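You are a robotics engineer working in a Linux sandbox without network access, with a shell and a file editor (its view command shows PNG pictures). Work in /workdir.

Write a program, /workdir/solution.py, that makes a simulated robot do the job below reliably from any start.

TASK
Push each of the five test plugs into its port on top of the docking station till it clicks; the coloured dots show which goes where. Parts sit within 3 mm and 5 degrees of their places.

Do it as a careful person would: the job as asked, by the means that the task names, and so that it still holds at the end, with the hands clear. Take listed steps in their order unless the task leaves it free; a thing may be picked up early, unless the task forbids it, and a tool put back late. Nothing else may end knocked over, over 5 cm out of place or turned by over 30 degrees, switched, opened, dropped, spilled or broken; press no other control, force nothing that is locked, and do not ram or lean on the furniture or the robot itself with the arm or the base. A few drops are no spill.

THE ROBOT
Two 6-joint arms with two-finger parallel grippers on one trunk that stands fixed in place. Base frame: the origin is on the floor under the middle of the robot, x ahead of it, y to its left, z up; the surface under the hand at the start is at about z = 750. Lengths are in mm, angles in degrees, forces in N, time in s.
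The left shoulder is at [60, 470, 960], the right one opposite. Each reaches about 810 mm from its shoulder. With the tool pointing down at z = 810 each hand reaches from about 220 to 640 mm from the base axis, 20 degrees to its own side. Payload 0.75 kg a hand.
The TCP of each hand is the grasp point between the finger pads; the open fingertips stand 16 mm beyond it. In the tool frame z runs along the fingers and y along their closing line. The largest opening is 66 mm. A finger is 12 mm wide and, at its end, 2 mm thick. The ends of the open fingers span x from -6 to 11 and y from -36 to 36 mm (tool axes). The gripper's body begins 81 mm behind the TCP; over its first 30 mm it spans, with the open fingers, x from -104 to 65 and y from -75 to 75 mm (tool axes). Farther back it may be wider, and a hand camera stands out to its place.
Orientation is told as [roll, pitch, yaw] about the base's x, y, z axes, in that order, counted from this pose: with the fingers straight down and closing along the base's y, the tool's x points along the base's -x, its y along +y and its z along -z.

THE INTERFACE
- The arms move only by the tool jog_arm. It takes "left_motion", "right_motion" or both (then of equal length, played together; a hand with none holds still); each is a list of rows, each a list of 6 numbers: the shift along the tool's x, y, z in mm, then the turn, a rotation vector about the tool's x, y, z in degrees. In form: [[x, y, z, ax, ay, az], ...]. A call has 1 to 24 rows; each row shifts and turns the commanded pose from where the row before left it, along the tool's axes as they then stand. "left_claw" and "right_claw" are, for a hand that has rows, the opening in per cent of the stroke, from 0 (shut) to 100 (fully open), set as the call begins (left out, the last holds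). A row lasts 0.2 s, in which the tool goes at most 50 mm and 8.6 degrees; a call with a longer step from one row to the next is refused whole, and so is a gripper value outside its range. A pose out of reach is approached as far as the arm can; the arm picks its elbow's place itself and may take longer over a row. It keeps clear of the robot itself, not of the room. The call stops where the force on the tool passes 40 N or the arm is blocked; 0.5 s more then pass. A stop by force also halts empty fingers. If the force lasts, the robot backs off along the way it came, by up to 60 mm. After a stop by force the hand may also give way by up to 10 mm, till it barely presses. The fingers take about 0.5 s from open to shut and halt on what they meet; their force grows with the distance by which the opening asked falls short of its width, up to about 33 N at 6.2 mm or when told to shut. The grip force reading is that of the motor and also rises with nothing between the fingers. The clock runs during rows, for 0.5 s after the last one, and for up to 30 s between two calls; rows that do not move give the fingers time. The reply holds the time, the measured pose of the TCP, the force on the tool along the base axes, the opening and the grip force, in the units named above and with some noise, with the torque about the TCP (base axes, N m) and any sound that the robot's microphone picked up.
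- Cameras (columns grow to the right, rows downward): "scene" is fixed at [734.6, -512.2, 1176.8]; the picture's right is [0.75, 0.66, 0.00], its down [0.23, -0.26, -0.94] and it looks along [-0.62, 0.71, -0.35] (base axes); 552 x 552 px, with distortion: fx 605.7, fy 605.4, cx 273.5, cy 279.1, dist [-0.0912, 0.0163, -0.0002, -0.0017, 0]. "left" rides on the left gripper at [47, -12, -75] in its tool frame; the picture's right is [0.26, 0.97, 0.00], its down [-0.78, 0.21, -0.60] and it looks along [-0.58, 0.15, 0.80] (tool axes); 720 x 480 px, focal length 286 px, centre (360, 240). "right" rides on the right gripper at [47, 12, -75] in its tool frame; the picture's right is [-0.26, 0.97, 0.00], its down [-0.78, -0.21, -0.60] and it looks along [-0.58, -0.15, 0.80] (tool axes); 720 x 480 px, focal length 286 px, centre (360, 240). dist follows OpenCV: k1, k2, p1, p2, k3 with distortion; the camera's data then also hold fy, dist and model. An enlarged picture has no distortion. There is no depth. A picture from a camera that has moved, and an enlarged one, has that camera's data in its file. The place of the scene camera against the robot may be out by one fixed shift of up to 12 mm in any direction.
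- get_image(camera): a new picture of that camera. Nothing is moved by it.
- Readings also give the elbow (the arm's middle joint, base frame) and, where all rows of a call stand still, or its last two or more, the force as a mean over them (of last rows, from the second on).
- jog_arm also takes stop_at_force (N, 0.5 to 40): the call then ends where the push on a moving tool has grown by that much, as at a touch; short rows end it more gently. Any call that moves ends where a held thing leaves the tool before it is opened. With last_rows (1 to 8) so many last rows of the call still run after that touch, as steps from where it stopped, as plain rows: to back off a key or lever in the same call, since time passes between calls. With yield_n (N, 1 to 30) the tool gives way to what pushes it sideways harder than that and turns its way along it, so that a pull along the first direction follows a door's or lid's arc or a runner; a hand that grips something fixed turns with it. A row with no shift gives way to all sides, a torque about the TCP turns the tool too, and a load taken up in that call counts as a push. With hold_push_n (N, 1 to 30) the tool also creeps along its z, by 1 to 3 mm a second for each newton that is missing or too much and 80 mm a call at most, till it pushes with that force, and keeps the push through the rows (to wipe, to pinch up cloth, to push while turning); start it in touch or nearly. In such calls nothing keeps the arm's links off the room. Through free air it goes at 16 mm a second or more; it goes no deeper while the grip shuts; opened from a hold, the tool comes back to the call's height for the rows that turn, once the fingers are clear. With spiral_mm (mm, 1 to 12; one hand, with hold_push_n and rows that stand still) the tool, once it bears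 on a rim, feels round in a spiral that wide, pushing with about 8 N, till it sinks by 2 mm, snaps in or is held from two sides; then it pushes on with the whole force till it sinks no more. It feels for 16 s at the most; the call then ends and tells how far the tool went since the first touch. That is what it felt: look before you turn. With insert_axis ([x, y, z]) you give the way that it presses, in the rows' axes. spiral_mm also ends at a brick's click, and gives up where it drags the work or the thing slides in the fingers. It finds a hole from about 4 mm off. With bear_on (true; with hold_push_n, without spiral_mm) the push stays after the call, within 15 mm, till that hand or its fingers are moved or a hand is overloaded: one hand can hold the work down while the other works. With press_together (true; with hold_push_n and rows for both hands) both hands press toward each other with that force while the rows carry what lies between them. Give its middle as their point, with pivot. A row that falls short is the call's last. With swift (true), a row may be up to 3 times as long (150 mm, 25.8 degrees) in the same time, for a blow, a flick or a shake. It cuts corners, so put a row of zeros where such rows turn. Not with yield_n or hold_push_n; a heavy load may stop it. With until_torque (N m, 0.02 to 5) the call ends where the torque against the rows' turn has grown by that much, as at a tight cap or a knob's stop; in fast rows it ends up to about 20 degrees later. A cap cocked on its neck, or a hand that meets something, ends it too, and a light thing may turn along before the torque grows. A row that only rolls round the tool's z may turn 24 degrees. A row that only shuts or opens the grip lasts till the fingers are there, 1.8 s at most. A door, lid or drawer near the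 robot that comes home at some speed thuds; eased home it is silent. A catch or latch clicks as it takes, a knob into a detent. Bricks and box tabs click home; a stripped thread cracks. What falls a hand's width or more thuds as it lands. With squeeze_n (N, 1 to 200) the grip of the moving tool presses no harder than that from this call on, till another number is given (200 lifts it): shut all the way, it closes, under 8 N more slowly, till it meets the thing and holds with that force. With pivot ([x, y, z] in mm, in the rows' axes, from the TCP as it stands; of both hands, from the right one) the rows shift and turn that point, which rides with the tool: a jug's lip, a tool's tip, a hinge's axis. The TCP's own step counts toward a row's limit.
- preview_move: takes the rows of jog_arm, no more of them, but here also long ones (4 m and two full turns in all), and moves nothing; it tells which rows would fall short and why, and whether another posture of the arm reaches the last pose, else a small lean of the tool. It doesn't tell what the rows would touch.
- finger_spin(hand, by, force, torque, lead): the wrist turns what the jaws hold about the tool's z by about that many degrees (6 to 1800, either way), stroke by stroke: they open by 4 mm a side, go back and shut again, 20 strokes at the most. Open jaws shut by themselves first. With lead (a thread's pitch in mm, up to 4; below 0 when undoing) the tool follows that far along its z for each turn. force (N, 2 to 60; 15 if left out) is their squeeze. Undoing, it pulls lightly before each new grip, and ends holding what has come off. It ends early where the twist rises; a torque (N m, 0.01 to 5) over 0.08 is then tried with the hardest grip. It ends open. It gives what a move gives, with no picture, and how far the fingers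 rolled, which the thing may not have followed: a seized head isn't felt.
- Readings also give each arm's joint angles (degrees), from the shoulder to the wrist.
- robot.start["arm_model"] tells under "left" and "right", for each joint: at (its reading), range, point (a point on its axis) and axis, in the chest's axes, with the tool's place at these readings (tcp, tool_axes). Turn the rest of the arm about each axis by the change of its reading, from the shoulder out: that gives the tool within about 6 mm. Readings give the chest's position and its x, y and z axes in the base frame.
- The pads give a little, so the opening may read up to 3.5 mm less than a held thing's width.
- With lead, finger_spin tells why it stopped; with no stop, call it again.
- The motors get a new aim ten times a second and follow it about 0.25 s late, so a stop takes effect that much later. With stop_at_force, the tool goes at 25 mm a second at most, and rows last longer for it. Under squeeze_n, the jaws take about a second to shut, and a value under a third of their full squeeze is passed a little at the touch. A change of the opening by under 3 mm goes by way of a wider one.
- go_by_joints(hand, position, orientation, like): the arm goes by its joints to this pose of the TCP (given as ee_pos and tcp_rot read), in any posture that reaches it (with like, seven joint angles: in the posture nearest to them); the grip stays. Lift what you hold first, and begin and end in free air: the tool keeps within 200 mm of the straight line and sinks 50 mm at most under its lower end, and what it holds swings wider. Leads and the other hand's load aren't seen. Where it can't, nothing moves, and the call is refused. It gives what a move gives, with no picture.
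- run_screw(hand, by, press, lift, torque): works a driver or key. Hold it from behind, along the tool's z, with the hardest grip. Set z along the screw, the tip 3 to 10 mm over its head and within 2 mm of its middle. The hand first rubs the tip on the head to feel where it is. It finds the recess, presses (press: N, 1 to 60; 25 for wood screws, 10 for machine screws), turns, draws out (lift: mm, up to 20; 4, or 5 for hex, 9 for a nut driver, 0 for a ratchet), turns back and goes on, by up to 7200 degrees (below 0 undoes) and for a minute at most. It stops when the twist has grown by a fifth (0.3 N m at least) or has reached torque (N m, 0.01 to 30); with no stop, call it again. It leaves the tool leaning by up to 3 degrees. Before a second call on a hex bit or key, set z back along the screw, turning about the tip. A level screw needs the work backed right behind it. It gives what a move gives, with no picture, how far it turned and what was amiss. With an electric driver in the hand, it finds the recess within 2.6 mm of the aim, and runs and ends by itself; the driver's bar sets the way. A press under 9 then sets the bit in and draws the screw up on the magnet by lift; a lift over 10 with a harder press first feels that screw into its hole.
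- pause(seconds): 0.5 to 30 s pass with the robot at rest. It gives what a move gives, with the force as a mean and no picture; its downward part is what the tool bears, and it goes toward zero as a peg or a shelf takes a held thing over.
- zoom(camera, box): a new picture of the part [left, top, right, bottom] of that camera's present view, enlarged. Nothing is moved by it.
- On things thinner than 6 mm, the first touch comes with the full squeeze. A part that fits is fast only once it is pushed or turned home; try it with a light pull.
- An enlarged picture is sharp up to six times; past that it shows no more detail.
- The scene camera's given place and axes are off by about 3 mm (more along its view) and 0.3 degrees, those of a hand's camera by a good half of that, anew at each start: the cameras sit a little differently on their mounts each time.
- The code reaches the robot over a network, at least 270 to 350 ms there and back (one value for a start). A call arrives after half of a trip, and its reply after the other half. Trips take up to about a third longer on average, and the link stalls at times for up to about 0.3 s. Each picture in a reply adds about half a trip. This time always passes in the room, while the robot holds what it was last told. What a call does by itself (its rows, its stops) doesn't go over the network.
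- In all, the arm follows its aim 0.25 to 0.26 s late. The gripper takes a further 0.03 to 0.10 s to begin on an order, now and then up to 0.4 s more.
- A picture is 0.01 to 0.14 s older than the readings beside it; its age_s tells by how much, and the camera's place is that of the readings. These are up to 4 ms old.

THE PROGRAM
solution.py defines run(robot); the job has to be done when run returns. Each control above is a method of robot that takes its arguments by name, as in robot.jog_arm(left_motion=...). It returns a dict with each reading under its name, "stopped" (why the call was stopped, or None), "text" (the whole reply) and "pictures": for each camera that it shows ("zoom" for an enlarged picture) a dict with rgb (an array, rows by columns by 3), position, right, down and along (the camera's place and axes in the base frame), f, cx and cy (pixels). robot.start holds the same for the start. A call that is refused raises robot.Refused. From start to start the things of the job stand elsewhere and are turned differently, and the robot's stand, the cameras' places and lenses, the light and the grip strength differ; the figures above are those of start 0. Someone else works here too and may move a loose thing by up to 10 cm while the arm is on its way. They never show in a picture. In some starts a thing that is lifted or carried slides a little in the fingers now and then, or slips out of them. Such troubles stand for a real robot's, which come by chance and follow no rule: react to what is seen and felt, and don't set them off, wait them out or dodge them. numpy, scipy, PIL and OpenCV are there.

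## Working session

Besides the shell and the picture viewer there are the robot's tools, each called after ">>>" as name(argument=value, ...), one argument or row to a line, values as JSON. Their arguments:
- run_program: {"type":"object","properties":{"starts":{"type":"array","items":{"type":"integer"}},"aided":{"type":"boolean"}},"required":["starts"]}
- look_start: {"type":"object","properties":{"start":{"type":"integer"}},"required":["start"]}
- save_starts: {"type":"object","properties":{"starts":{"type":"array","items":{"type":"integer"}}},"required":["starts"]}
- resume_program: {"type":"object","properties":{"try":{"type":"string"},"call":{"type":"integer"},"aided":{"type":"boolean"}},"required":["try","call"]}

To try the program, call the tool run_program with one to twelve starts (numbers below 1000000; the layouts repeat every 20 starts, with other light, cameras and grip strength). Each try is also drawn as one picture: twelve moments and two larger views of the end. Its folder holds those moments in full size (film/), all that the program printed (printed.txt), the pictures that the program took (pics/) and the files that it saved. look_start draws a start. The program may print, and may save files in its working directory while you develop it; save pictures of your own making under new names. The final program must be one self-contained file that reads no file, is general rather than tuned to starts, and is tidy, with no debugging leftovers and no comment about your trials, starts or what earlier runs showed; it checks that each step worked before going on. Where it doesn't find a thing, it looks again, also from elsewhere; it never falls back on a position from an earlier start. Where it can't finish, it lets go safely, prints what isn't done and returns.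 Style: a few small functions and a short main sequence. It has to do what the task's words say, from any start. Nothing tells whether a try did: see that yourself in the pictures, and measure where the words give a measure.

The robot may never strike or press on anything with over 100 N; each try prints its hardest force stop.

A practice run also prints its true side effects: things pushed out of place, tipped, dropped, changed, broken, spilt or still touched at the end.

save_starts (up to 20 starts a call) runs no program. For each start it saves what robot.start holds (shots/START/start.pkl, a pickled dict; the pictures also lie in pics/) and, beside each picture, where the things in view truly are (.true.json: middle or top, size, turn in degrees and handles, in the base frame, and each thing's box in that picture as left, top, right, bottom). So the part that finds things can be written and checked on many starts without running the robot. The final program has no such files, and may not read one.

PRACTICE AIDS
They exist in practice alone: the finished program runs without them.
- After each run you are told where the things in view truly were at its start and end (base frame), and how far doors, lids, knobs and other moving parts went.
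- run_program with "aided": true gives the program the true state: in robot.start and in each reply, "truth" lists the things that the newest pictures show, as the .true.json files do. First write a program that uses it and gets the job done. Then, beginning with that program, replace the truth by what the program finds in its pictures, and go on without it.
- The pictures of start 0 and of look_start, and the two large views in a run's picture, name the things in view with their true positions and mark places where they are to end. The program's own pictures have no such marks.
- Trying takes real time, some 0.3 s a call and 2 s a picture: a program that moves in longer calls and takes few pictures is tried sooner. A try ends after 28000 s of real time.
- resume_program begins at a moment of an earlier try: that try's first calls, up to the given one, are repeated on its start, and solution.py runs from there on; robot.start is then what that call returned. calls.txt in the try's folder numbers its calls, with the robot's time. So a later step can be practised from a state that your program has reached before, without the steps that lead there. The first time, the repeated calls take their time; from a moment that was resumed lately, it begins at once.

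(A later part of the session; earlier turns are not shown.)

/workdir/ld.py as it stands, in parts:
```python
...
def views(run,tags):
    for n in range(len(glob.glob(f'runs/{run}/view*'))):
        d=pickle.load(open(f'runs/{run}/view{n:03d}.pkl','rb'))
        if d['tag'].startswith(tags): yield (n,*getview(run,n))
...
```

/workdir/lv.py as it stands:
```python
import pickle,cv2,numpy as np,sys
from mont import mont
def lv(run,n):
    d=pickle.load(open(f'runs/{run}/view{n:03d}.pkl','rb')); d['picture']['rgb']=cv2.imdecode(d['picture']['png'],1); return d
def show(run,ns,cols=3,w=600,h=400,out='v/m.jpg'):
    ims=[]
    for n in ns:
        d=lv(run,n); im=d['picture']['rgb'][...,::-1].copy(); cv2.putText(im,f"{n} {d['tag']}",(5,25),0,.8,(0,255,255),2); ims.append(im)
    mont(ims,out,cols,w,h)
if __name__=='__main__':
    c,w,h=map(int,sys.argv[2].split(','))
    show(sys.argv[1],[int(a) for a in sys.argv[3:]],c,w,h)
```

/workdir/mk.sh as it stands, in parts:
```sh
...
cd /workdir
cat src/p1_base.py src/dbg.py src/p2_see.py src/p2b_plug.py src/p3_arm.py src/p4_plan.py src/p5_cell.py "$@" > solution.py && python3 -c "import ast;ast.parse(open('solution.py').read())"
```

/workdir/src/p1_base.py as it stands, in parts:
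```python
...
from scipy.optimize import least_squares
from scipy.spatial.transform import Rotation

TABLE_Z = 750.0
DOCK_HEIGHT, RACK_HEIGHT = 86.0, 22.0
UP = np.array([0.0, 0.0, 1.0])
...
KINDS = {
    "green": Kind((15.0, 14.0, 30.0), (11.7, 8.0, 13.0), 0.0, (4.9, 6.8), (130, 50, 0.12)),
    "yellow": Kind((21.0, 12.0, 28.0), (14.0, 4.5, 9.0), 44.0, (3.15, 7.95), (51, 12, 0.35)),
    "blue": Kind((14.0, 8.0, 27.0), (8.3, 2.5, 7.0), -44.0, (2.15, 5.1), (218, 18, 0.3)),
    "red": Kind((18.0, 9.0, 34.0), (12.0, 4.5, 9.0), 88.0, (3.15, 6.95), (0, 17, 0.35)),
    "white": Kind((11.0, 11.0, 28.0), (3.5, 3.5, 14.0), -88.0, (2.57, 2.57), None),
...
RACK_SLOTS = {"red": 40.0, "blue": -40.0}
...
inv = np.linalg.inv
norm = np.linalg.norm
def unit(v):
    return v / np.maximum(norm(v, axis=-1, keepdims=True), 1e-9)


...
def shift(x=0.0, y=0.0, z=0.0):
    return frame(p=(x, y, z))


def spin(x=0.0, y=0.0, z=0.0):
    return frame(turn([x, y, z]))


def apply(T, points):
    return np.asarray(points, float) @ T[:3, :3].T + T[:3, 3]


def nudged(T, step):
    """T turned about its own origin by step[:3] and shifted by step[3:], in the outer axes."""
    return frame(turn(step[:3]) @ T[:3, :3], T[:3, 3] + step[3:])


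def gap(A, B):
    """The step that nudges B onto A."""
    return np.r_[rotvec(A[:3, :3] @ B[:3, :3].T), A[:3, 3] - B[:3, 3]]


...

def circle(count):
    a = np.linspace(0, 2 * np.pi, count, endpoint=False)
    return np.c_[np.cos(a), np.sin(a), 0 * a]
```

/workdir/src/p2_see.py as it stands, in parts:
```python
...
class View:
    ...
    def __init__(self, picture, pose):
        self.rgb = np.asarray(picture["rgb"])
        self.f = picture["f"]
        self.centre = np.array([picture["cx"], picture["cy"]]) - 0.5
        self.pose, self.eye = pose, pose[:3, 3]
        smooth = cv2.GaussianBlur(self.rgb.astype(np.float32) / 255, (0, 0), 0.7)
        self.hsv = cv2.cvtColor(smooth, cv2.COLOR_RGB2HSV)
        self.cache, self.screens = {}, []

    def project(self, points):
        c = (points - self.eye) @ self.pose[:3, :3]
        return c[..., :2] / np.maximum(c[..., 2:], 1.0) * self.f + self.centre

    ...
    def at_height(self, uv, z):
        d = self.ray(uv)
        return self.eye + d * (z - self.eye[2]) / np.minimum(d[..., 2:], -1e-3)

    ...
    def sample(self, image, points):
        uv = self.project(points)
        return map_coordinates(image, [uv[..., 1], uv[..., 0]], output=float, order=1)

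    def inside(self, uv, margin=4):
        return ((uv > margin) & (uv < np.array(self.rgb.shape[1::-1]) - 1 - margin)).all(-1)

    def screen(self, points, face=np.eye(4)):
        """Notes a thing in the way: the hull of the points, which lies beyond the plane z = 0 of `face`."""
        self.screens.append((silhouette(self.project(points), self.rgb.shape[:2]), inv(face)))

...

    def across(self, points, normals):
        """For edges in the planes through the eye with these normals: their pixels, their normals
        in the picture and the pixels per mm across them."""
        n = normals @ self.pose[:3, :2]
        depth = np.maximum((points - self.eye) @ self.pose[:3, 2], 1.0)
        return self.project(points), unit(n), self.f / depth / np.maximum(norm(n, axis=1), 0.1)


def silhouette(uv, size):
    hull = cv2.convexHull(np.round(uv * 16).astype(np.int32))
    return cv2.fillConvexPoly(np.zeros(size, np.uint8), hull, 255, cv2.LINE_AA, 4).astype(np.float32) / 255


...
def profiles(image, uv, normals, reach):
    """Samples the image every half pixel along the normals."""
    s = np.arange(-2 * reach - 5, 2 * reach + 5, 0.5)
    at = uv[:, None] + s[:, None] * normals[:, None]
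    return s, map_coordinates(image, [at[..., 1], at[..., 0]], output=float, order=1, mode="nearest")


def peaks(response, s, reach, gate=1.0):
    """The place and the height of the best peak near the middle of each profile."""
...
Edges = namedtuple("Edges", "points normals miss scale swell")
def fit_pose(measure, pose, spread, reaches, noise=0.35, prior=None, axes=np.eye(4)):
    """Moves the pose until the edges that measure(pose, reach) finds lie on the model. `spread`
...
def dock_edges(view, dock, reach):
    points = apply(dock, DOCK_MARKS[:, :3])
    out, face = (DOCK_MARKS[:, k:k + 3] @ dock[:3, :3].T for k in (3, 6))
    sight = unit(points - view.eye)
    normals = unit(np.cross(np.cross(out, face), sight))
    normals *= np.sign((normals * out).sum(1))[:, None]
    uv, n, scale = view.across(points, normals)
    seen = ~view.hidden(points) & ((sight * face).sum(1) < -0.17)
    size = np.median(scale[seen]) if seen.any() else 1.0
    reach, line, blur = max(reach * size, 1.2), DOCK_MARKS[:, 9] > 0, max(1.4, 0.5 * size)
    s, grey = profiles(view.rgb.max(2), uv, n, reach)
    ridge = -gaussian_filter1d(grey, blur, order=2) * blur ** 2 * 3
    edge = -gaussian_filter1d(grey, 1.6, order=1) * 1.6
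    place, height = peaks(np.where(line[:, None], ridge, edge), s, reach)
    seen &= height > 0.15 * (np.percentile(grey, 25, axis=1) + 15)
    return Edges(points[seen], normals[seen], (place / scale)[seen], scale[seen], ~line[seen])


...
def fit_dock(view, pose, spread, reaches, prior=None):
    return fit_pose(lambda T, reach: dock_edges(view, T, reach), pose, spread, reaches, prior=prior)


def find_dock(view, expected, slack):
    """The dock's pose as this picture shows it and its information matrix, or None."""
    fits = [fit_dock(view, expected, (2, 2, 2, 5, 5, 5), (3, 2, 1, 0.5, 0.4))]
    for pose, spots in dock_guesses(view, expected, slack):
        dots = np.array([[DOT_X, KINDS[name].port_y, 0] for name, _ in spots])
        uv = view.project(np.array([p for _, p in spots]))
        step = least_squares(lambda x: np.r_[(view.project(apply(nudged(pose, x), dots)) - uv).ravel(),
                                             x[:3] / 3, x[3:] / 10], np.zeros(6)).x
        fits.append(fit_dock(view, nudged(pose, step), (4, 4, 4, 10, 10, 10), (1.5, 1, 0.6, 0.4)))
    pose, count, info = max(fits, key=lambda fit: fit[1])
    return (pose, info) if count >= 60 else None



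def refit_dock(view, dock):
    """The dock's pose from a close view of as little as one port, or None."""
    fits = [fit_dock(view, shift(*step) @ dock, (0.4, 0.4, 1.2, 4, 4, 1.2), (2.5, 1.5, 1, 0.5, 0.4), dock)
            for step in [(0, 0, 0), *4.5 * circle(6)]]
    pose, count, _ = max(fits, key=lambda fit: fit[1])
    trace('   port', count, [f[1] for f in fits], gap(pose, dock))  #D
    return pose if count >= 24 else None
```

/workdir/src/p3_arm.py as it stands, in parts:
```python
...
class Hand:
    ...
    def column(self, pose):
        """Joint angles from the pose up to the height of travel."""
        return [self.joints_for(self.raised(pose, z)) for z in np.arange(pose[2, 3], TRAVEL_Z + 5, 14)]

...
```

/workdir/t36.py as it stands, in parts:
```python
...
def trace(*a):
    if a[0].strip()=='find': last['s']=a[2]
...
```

View /workdir/v/m.jpg

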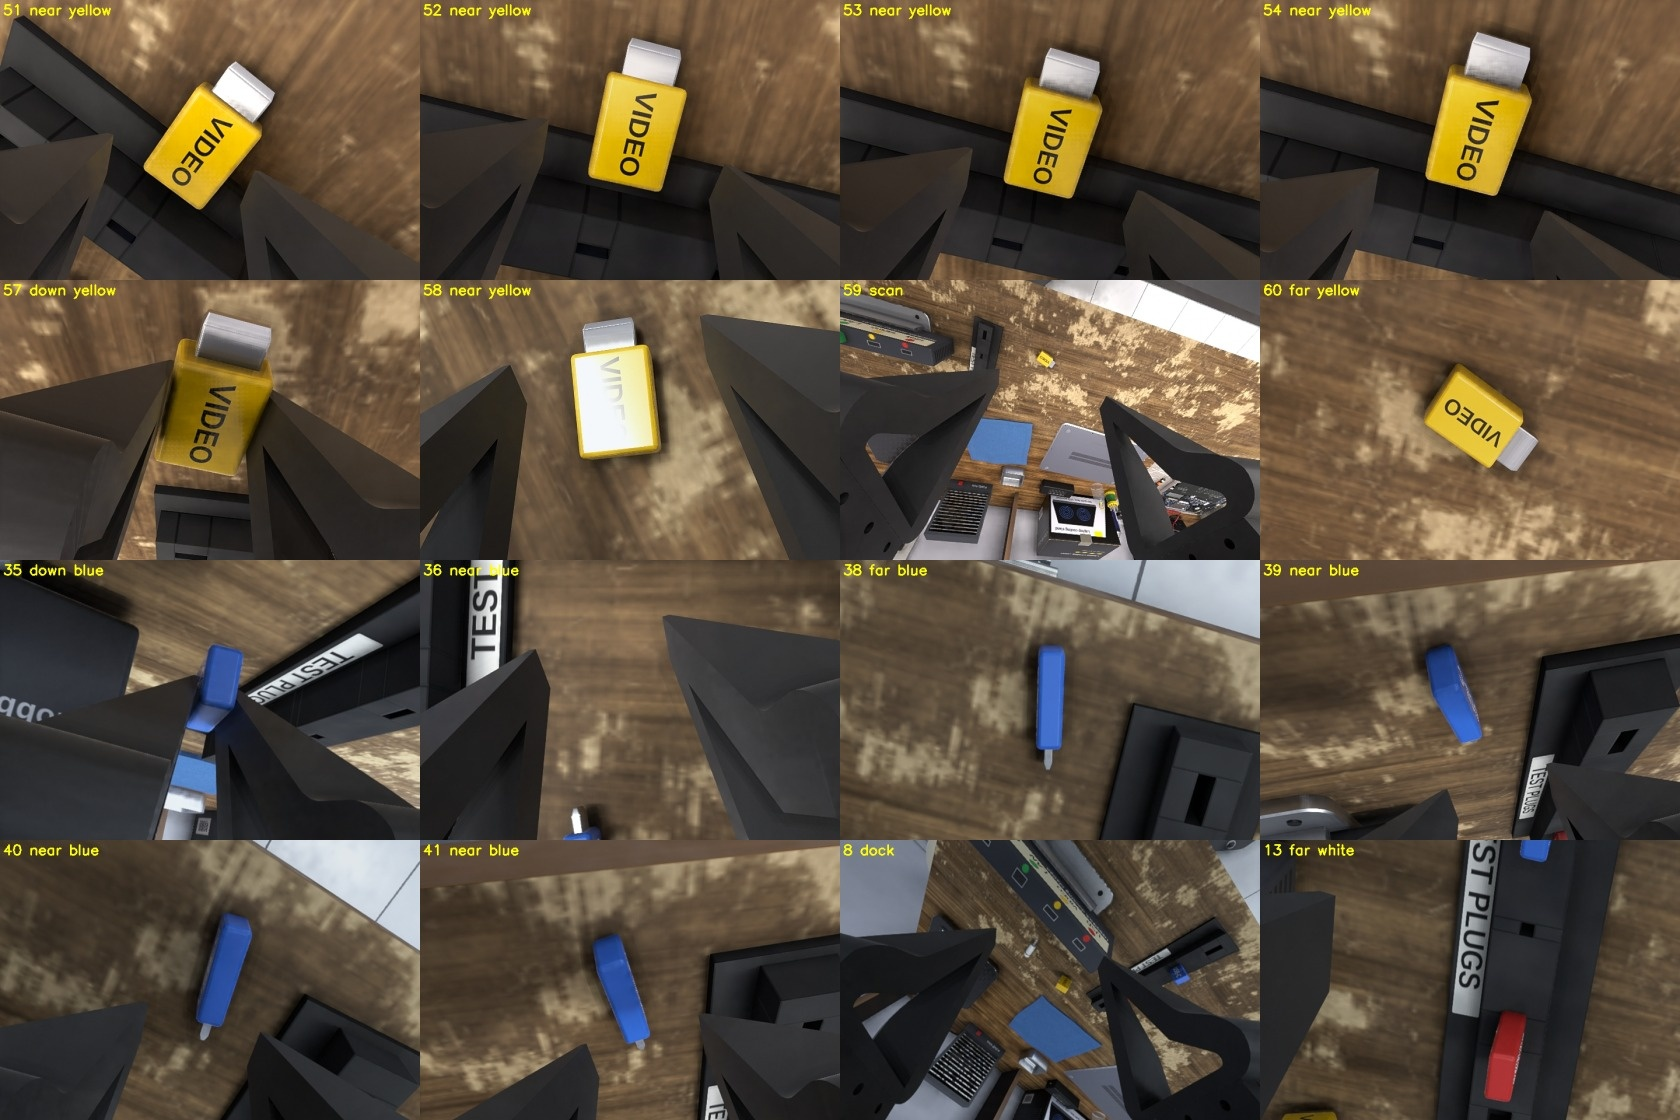

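```bash
cd /workdir; python3 - <<'E'
def sub(p, pairs):
    s=open(p).read()
    for a,b in pairs:
        assert s.count(a)==1,(p,a,s.count(a))
        s=s.replace(a,b)
    open(p,'w').write(s)

sub('src/p1_base.py',[('from scipy.spatial.transform','from scipy.spatial import ConvexHull\nfrom scipy.spatial.transform'),
('''def circle(count):''','''def box(low, high, pose=np.eye(4)):
    """The pose of a box's middle, and its half sizes."""
    return pose @ shift(*np.add(low, high) / 2), np.subtract(high, low) / 2


def corners(box):
    return apply(box[0], box[1] * list(itertools.product((-1, 1), repeat=3)))


def distances(points, boxes):
    """From each point to the nearest box; below zero inside."""
    poses, halves = (np.array(column) for column in zip(*boxes))
    d = abs((points - poses[:, None, :3, 3]) @ poses[:, :3, :3]) - halves[:, None]
    return (np.sqrt(np.square(np.maximum(d, 0)).sum(2)) + np.minimum(d.max(2), 0)).min(0)


def blocked(eye, points, hulls):
    """Which of the points these convex hulls hide from the eye."""
    ends, hidden = points + 3 * unit(eye - points), np.zeros(len(points), bool)
    for faces in (hull.equations for hull in hulls):
        a, b = faces[:, :3] @ eye + faces[:, 3], ends @ faces[:, :3].T + faces[:, 3]
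        crossing = a / np.where(a == b, 1e-9, a - b)
        enters = np.where(a > 0, np.where(b > 0, 1, crossing), 0).max(1)
        hidden |= enters < np.where((a <= 0) & (b > 0), crossing, 1).min(1)
    return hidden


def circle(count):''')])

s=open('src/p2_see.py').read()
a=s.index('    def screen(self'); b=s.index('    def across(self')
s=s[:a]+'''    def screen(self, name, parts):
        """Notes a thing that may be in the way, by the corners of its convex parts."""
        self.screens[name] = [ConvexHull(part) for part in parts]

    def hidden(self, points, owner=None):
        """Which of the points, that belong to the owner, are out of the picture or behind another thing."""
        hulls = [hull for name, parts in self.screens.items() if name != owner for hull in parts]
        return ~self.inside(self.project(points)) | blocked(self.eye, points, hulls)

'''+s[b:]
open('src/p2_see.py','w').write(s)
sub('src/p2_see.py',[('self.pose, self.eye = pose, pose[:3, 3]','self.pose = pose'),
('''        self.cache, self.screens = {}, []
''','''        self.cache, self.screens = {}, {}

    @property
    def eye(self):
        return self.pose[:3, 3]
'''),
('seen = ~view.hidden(points) & ((sight * face)','seen = ~view.hidden(points, "dock") & ((sight * face)'),
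('''if count >= 60 else None


''','''if count >= 60 else None

'''),
('''    fits = [fit_dock(view, shift(*step) @ dock, (0.4, 0.4, 1.2, 4, 4, 1.2), (2.5, 1.5, 1, 0.5, 0.4), dock)
            for step in [(0, 0, 0), *4.5 * circle(6)]]
''','''    spread = 0.4, 0.4, 1.2, 4, 4, max((view.eye[2] - dock[2, 3]) / 60, 1.2)
    fits = [fit_dock(view, shift(*step) @ dock, spread, (2.5, 1.5, 1, 0.5, 0.4), dock) for step in [(0, 0, 0), *4.5 * circle(6)]]
''')])
E
cat > src/p2b_plug.py <<'E'


# ---------------------------------------------------------------- the plugs

ROUNDING, RING_Z, NOWHERE = 1.2, 22.0, 1000.0


def body_core(name):
    """Points whose hull, grown by ROUNDING, is the plug's body."""
    w, t, length = np.array(KINDS[name].body) - 2 * ROUNDING
    if name == "white":
        rings = (w / 2 - 1.2, 0), (w / 2, 1.5), (w / 2, length)
        return np.vstack([circle(36) * r + UP * (z + ROUNDING) for r, z in rings])
    return corners(box([-w / 2, -t / 2, ROUNDING], [w / 2, t / 2, length + ROUNDING]))


def tip_core(name):
    w, t, length = KINDS[name].tip
    if name == "white":
        return np.vstack([circle(12) * w / 2, circle(12) * w / 2 - UP * (length - 1)])
    return corners(box([-w / 2, -t / 2, 1 - length], [w / 2, t / 2, 0]))


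def outline(view, core, grown):
    """Points on the outline of the core's hull, about a mm apart, and their outward normals."""
    a = core[cv2.convexHull(view.project(core).astype(np.float32), returnPoints=False).ravel()]
    b = np.roll(a, -1, axis=0)
    normals = unit(np.cross(a - view.eye, b - view.eye))
    normals *= np.sign(((a - core.mean(0)) * normals).sum(1))[:, None]
    ends = np.r_[0, np.cumsum(norm(b - a, axis=1))]
    at = np.arange(0.4, ends[-1], 0.8)
    i = np.searchsorted(ends, at) - 1
    return a[i] + unit(b - a)[i] * (at - ends[i])[:, None] + grown * normals[i], normals[i]


def likeness(view, name):
    """From 0 to 1, how well each pixel has the plug's colour."""
    if name not in view.cache:
        h, s, v = view.hsv.transpose(2, 0, 1)
        if name == "white":
            view.cache[name] = np.clip((0.3 - s) / 0.14, 0, 1) * np.clip((v - 0.2) / 0.25, 0, 1)
        else:
            hue, width, least = KINDS[name].colour
            near = np.clip(2.5 - 2 * abs((h - hue + 180) % 360 - 180) / width, 0, 1)
            view.cache[name] = near * np.clip((s / least - 1) / 0.7, 0, 1) * np.clip((v - 0.05) / 0.08, 0, 1)
    return view.cache[name]


def filled(view, name, point):
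    """The likeness with the lettering and any glare closed over, for a plug near this point."""
    scale = min(int(view.scale(point)), 12)
    if (name, scale) not in view.cache:
        like = likeness(view, name)
        if name != "white":
            glare = np.clip((view.hsv[..., 2] - 0.8) / 0.1, 0, 1)
            like = np.maximum(like, glare * cv2.morphologyEx(like, cv2.MORPH_CLOSE, np.ones((scale * 24 + 1,) * 2)))
        kernel = cv2.getStructuringElement(cv2.MORPH_ELLIPSE, (scale * 4 + 1,) * 2)
        view.cache[name, scale] = cv2.morphologyEx(like, cv2.MORPH_CLOSE, kernel)
    return view.cache[name, scale]


def contrast_edges(view, points, normals, reach, colour=None):
    """The strongest changes of colour across the given edges; with `colour`, those that lead out of it."""
    uv, n, scale = view.across(points, normals)
    reach = max(reach * np.median(scale), 1.5)
    s = profiles(view.rgb[..., 0], uv, n, reach)[0]
    rgb = np.stack([profiles(view.rgb[..., k], uv, n, reach)[1] for k in range(3)])
    change = norm(gaussian_filter1d(rgb, 2.0, order=1), axis=0) * 2.0
    gate = 1 / (change + 10)
    if colour is not None:
        like = gaussian_filter1d(profiles(colour, uv, n, reach)[1], 2.0)
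        gate *= np.clip(np.roll(like, 6, axis=1) - np.roll(like, -6, axis=1), 0, 1)
    gate[:, :6] = gate[:, -6:] = 0
    place, height = peaks(change, s, reach, gate)
    return Edges(points, normals, np.where(height > (0.3 if colour is None else 0.1), place / scale, NOWHERE), scale, np.ones(len(uv)))


def ring_edges(view, pose, reach):
    """The white plug's dark ring."""
    out = circle(48) @ pose[:3, :3].T
    points = apply(pose, circle(48) * KINDS["white"].body[0] / 2 + UP * RING_Z)
    sight = unit(points - view.eye)
    normals = unit(np.cross(np.cross(out, pose[:3, 2]), sight))
    uv, n, scale = view.across(points, normals)
    blur = 1.7 * np.median(scale)
    reach = max(reach * np.median(scale), 1.5)
    s, grey = profiles(view.rgb[..., 1], uv, n, reach + blur / 2)
    place, height = peaks(gaussian_filter1d(np.log(grey + 20), blur, order=2) * blur ** 2, s, reach)
    edges = Edges(points, normals, np.where(height > 0.12, place / scale, NOWHERE), scale, np.zeros(len(uv)))
    return some(edges, (sight * out).sum(1) < -0.45)


def some(edges, which):
    return Edges(*(column[which] for column in edges))


def joined(parts):
    return Edges(*(np.concatenate(column) for column in zip(*parts)))


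def plug_edges(view, name, pose, reach, shaded):
    """The plug's edges that should show. In the shade of the hand, the white one has no colour to go by."""
    colour = None if shaded and name == "white" else filled(view, name, pose[:3, 3])
    parts = [contrast_edges(view, *outline(view, apply(pose, body_core(name)), ROUNDING), reach, colour)]
    if name == "white":
        pin = contrast_edges(view, *outline(view, apply(pose, tip_core(name)), 0), reach)
        along = apply(inv(pose), pin.points)[:, 2]
        parts += [ring_edges(view, pose, reach), some(pin, (along < -3) & (along > 3 - KINDS[name].tip[2]))]
    edges = joined(parts)
    return some(edges, ~view.hidden(edges.points, name))


def resting_poses(name, floor):
    """The ways in which the plug can stand or lie on the table, in the rack or on top of the dock."""
    (w, t, length), tip = KINDS[name].body, KINDS[name].tip[2]
    standing = shift(z=tip / 2 if floor > TABLE_Z else RACK_HEIGHT if name in RACK_SLOTS else tip)
    flat, edgewise = shift(z=t / 2) @ spin(x=90), shift(z=w / 2) @ spin(y=90)
    if name == "white":
        rests = [spin(z=yaw) @ flat for yaw in range(0, 180, 10)] + [standing if floor > TABLE_Z else shift(z=length) @ spin(x=180)]
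    else:
        rests = [spin(z=yaw) @ rest for rest in (standing, flat, edgewise) for yaw in range(0, 180, 15)]
    return [shift(z=floor) @ rest for rest in rests]


def lying(pose):
    return abs(pose[2, 2]) < 0.7


def underside(name, pose):
    return min(apply(pose, body_core(name))[:, 2].min() - ROUNDING, apply(pose, tip_core(name))[:, 2].min())


def body_middle(name, pose):
    return apply(pose, [0, 0, KINDS[name].body[2] / 2])


def matches(view, name, point, floor, slack):
    """Resting poses within `slack` mm of the point with how well they cover the plug's colour, best first."""
    centre, k, half = view.project(point), 1.5 / view.scale(point), 40
    far = half + int(1.5 * slack)
    colour = cv2.warpAffine(filled(view, name, point), np.c_[np.eye(2) * k, far - k * centre], (2 * far + 1,) * 2)
    found = []
    for rest in resting_poses(name, floor):
        middle = body_middle(name, rest)
        pose = shift(*view.at_height(centre, middle[2]) - middle) @ rest
        uv = view.project(outline(view, apply(pose, body_core(name)), ROUNDING)[0])
        inner = silhouette((uv - centre) * k + half, (2 * half + 1,) * 2)
        band = cv2.dilate(inner, np.ones((9, 9))) - inner
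        scores = cv2.matchTemplate(colour, inner / (inner.sum() + 1) - band / (band.sum() + 1), cv2.TM_CCORR)
        _, score, _, at = cv2.minMaxLoc(scores)
        found.append((score, shift(*view.at_height(centre + (np.array(at) + half - far) / k, middle[2]) - middle) @ rest))
    return sorted(found, key=lambda match: -match[0])


def markings(view, name, pose):
    """How well the picture bears out which faces are the lettered wide ones and which end has the tip."""
    (w, t, length), (tip_w, tip_t, tip) = KINDS[name].body, KINDS[name].tip
    eye, score = apply(inv(pose), view.eye), 0.0
    a, b = (g.ravel() for g in np.meshgrid(np.linspace(-0.3, 0.3, 9), np.linspace(0.15, 0.85, 21)))
    faces = (np.c_[w / 2 * np.sign(eye[0]) + 0 * a, a * t, b * length], -abs(unit(eye)[0])), \
            (np.c_[a * w, t / 2 * np.sign(eye[1]) + 0 * a, b * length], abs(unit(eye)[1]))
    for points, weight in faces if name != "white" else ():
        rgb = np.array([view.sample(view.rgb[..., k], apply(pose, points)) for k in range(3)])
        lettered = rgb.min(0).std() / (rgb.max(0).mean() + 5)
        score += (abs(weight) > 0.15) * 2.5 * weight * (min(lettered, 0.2) - 0.09)
    if pose[2, 2] > 0.7:
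        return score
    around = outline(view, apply(pose, tip_core(name)), 2.5)[0]
    metal, beside = (view.sample(likeness(view, "white"), points).mean() for points in (
        apply(pose, np.c_[a * tip_w, a * tip_t, -(0.3 + 0.7 * b) * tip]), around[np.argsort(around @ pose[:3, 2])[:len(around) // 2]]))
    return score + 0.4 * (metal - 0.4) - 0.35 * beside


def fit_plug(views, name, pose, spread, reaches, visible, shaded=False, **options):
    """The fitted pose, and the share of the plug's edges that the pictures bear out; at least the
    share `visible` of an outline is expected to show."""
    def measure(pose, reach):
        return joined([plug_edges(view, name, pose, reach, shaded) for view in views])

    pose = fit_pose(measure, pose, spread, reaches, 0.6, **options)[0]
    edges = measure(pose, reaches[-1])
    off = edges.miss * edges.scale
    whole = len(outline(views[0], apply(pose, body_core(name)), ROUNDING)[0]) + 42 * (name == "white")
    return pose, (abs(off - np.median(np.r_[off[abs(off) < 2], 0]) * edges.swell) < 1.5).sum() / max(len(off), visible * whole)


def find_plug(view, name, point, floor, slack, known=None):
    """How sure the picture is of the plug near the point, and its pose there. A known pose is favoured."""
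    guesses, fits = [], []
    for score, pose in matches(view, name, point, floor, slack)[:16]:
        if score > 0.3 and len(guesses) < 4 and all(norm(gap(pose, other) * [1, 1, 1, 0, 0, 2]) > 20 for other in guesses):
            guesses.append(pose)
    guesses += [pose @ spin(z=90) for pose in guesses if name == "green"]
    guesses += [pose @ shift(z=KINDS[name].body[2]) @ spin(x=180) for pose in guesses if lying(pose)]
    if known is not None:
        guesses += [shift(*body_middle(name, pose) - body_middle(name, known)) @ known for pose in guesses[:1]] + [known]
    for guess in guesses:
        for tilt in (0.8, 10) if lying(guess) else (1.0,):
            spread = tilt, tilt, 10, 6, 6, 2.5 + tilt / 3 + 2 * (floor > TABLE_Z)
            pose, share = fit_plug([view], name, guess, spread, (2, 1.5, 1, 0.6, 0.5), 0.8)
            alike = known is not None and norm(gap(nearest_twin(name, pose, known), known)[:3]) < 12
            fits.append((share + markings(view, name, pose) - 0.02 * (tilt - 1) + 0.15 * alike, pose))
    score, pose = max(fits, key=lambda fit: fit[0], default=(0, None))
    trace('   find', name, score, pose is not None and pose[:3, 3], pose is not None and pose[:3, 2], np.array(sorted(f[0] for f in fits)[::-1][:5]))  #D
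    return score, pose


def refit_plug(views, name, pose, spread, axes=np.eye(4)):
    """How sure the pictures are of a plug within about `spread` of the pose, about and along the axes; and its pose."""
    starts = [np.zeros(6)] + [sign * step for step in np.diag(spread) if step.max() >= 3.5 for sign in (1, -1)]
    fits = []
    for step in starts:
        guess = nudged(pose, np.kron(np.eye(2), axes[:3, :3]) @ step)
        found, share = fit_plug(views, name, guess, spread, (3, 2, 1.5, 1, 0.6, 0.5), 0.55, True, prior=pose, axes=axes)
        fits.append((share, found))
        if share > 0.9:
            break
    share, found = max(fits, key=lambda fit: fit[0] - 0.01 * norm(gap(fit[1], pose)[3:]))
    trace('   refit', name, share, len(views), np.kron(np.eye(2), axes[:3, :3].T) @ gap(found, pose))  #D
    return share, found


def nearest_twin(name, pose, other):
    """Of the poses in which the plug looks the same, the one nearest to the other."""
    x, y = other[:3, 0] @ pose[:3, :2]
    return pose @ spin(z=np.degrees(np.arctan2(y, x)) if name == "white" else 180 * (x < 0))


def likely_places(view, name, grid, floor):
    """The points of a level grid, 2 mm apart, where something with the plug's colour and size shows; likeliest first."""
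    colour = view.sample(likeness(view, name), grid).astype(np.float32)
    spot = cv2.GaussianBlur(colour, (0, 0), 2.5) - cv2.GaussianBlur(colour, (0, 0), 8)
    peak = (spot == cv2.dilate(spot, np.ones((11, 11)))) & (spot > 0.17)
    points = [point for point in grid[peak][np.argsort(-spot[peak])] if not view.hidden(point + 14 * circle(8)).any()]
    fits = [matches(view, name, point, floor, 10)[0] for point in points[:8]]
    trace('   places', name, [(round(s, 2), body_middle(name, p).round()) for s, p in fits])  #D
    return [body_middle(name, pose) for score, pose in sorted(fits, key=lambda fit: -fit[0])[:3] if score > 0.4]


def wooden(view, points):
    """Which of the points show as the wooden table top."""
    h, s, v = view.hsv.transpose(2, 0, 1)
    return (view.sample(((h > 5) & (h < 60) & (s > 0.12) & (v > 0.1)) * 1.0, points) > 0.5) & ~view.hidden(points)
E
cat t8.py; python3 lv.py 014_start12 4,420,280 9 10 11 13 14 15 16 17 21 25 122 123; grep -E "places white|find white" runs/014_start12/dbg.txt | head -24 | cut -c1-230
```

```text
import pickle,json,time,sys
exec(''.join(open(f'src/{p}.py').read() for p in ('p1_base','p2_see','p2b_plug','p3_arm','p4_plan')))
np.set_printoptions(precision=0, suppress=True, linewidth=200)
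def true_pose(t,s):
    name=t['name'].split()[0]; k=KINDS[name]
    R=turn([0,0,t['yaw']])@turn([t['tilt'],0,0])
    if name=='yellow' and s==3: R=turn([150,-15.4,0])@R
    if name=='yellow' and s==12: R=turn([-65.2,-73.3,-67.9])@R
    return name,frame(R,t['centre'])@shift(z=-(k.body[2]-k.tip[2])/2)
class Rb: pass
def layout(s):
    r=Rb(); r.start=pickle.load(open(f'shots/{s}/start.pkl','rb'))
    th=json.load(open(f'shots/{s}/pics/000_scene.true.json'))['things']
    plugs=dict(true_pose(t,s) for t in th if t['name'].endswith('plug'))
    d=[t for t in th if 'dock' in t['name']][0]; dock=shift(*d['centre'][:2],836)
    k=[t for t in th if 'rack' in t['name']][0]; rack=shift(*k['centre'][:2],750)@spin(z=k['yaw'])
    return r,plugs,dock,rack
def tell(n,p):
    if p.hand is None or p.cost==np.inf: return 'NONE'
    sq,w=squared(n,p.grasp); g=gap(p.grasp,sq)
    return '%s %.0f w%.0f+%.0f %sc%.1f'%(p.hand.name[0],np.degrees(np.arctan2(-p.grasp[2,0],-p.grasp[2,2])),w,p.opening-w,'skew%.0f,%.0f '%(norm(g[:3]),norm(g[3:])) if norm(g)>1 else '',p.cost)
if __name__=='__main__':
  for s in [int(a) for a in sys.argv[1:]] or range(20):
    r,plugs,dock,rack=layout(s); hands=[Hand(r,'left'),Hand(r,'right')]; out=[]; t0=time.time()
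    import functools
    def planner(n,done=()):
        boxes=[PLATFORM]+dock_boxes(dock)+rack_boxes(rack)+[plug_box(m,port_pose(dock,m) if m in done else p) for m,p in plugs.items() if m!=n]
        sp=apply(dock,[[x,y,-86] for x in range(-100,111,30) for y in range(-70,400,35)]); sp=sp[distances(sp,boxes)>42][:,:2]
        return Planner(hands,n,dock,boxes,sp)
    diff=functools.cache(lambda n,done: planner(n,done).difficulty(plugs[n]))
    order=min(itertools.permutations(KINDS),key=lambda o:sum(diff(n,frozenset(o[:i])) for i,n in enumerate(o))); out.append('%.0fs'%(time.time()-t0))
    for n in order:
        P=planner(n); p=P.plan(plugs[n])
        t=n[0].upper()+': '+tell(n,p)
        if p.cost<np.inf and p.target[2,3]<800: t+=' %s -> '%p.target[:3,3]+tell(n,P.direct(p.target))
        out.append(t)
        plugs[n]=port_pose(dock,n)
    print(s,*out,'%.0fs'%(time.time()-t0),sep=' | ',flush=True)
  59.9    places white [(0.63, array([463.,   7., 756.])), (0.65, array([403.,   1., 756.])), (0.45, array([ 371., -118.,  756.])), (0.46, array([ 367., -275.,  756.])), (0.54, array([425.,   3., 756.])), (0.45, array([ 363., -245
  59.9    find white 0.44 [419.92   2.55 749.75] [-0.99 -0.1  -0.  ] [0.44 0.38 0.38 0.29 0.23]
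  59.9    find white 0.41 [451.23   5.62 750.49] [ 1.    0.09 -0.  ] [0.41 0.39 0.29 0.24 0.21]
  59.9    find white 0.44 [419.91   2.55 749.74] [-0.99 -0.1  -0.  ] [0.44 0.38 0.38 0.29 0.24]
  75.0    places white [(0.49, array([ 439., -122.,  756.])), (0.38, array([ 442., -149.,  756.])), (0.68, array([403.,   1., 756.])), (0.6, array([464.,   7., 756.])), (0.39, array([543., 202., 756.])), (0.57, array([438.,   4., 
  75.0    find white 0.36 [416.31   2.96 752.6 ] [-0.99 -0.17  0.  ] [0.36 0.22 0.22 0.06 0.06]
  75.0    find white 0.24 [450.01   7.54 754.78] [ 1.   -0.02  0.  ] [0.24 0.22 0.21 0.14 0.06]
  75.0    find white 0.22 [408.92   2.88 756.45] [1.   0.09 0.  ] [0.22 0.21 0.17 0.14 0.14]
  94.0    places white [(0.45, array([ 525., -366.,  756.])), (0.43, array([ 369., -366.,  756.])), (0.39, array([ 436., -366.,  756.])), (0.46, array([ 437., -115.,  756.])), (0.49, array([ 438., -274.,  756.])), (0.41, array([ 6
  94.0    find white 0.34 [467.86  10.13 755.4 ] [-0.98 -0.17 -0.  ] [0.34 0.34 0.2  0.16 0.16]
  94.0    find white 0.11 [ 424.07 -276.15  754.71] [1.   0.01 0.  ] [ 0.11  0.11  0.01 -0.   -0.01]
  94.0    find white 0.17 [ 422.12 -114.09  755.43] [ 1.   -0.09  0.  ] [0.17 0.16 0.09 0.02 0.01]
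 103.6    places white [(0.33, array([ 595., -368.,  756.])), (0.47, array([ 649., -215.,  756.])), (0.45, array([ 646., -268.,  756.])), (0.29, array([ 649., -368.,  756.])), (0.33, array([ 322., -367.,  756.])), (0.32, array([ 3
 103.6    find white 0.4 [ 640.35 -238.46  755.26] [ 0.19  0.98 -0.  ] [0.4  0.21 0.18 0.18 0.18]
 103.6    find white 0.24 [ 633.84 -267.27  755.68] [1.   0.01 0.  ] [0.24 0.24 0.18 0.16 0.16]
 120.1    places white [(0.62, array([465.,   7., 756.])), (0.59, array([418.,   2., 756.])), (0.55, array([439.,   4., 756.])), (0.39, array([542., 202., 756.])), (0.3, array([640., 191., 756.])), (0.31, array([612., 194., 756.])
 120.1    find white 0.23 [449.58   7.72 755.12] [ 1.   -0.03  0.  ] [0.23 0.23 0.15 0.08 0.01]
 120.1    find white 0.14 [388.26   1.44 757.85] [ 1.   0.1 -0. ] [ 0.14  0.12  0.11  0.11 -0.01]
 120.1    find white 0.26 [452.46   7.53 756.63] [-0.99 -0.1   0.  ] [0.26 0.18 0.06 0.04 0.01]
 120.1    places white []
 130.2    places white [(0.48, array([ 368., -119.,  756.])), (0.39, array([532., 207., 756.])), (0.31, array([260., 243., 756.])), (0.31, array([259., 211., 756.])), (0.3, array([260., 293., 756.])), (0.29, array([594., 195., 756
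 130.2    find white 0.26 [ 360.11 -149.93  755.94] [ 0.01  1.   -0.  ] [0.26 0.19 0.1  0.08 0.06]
 130.2    places white []
 137.3    places white [(0.39, array([535., 210., 756.])), (0.31, array([608., 196., 756.])), (0.31, array([655., 191., 756.])), (0.31, array([539., 272., 756.])), (0.31, array([601., 196., 756.]))]
```

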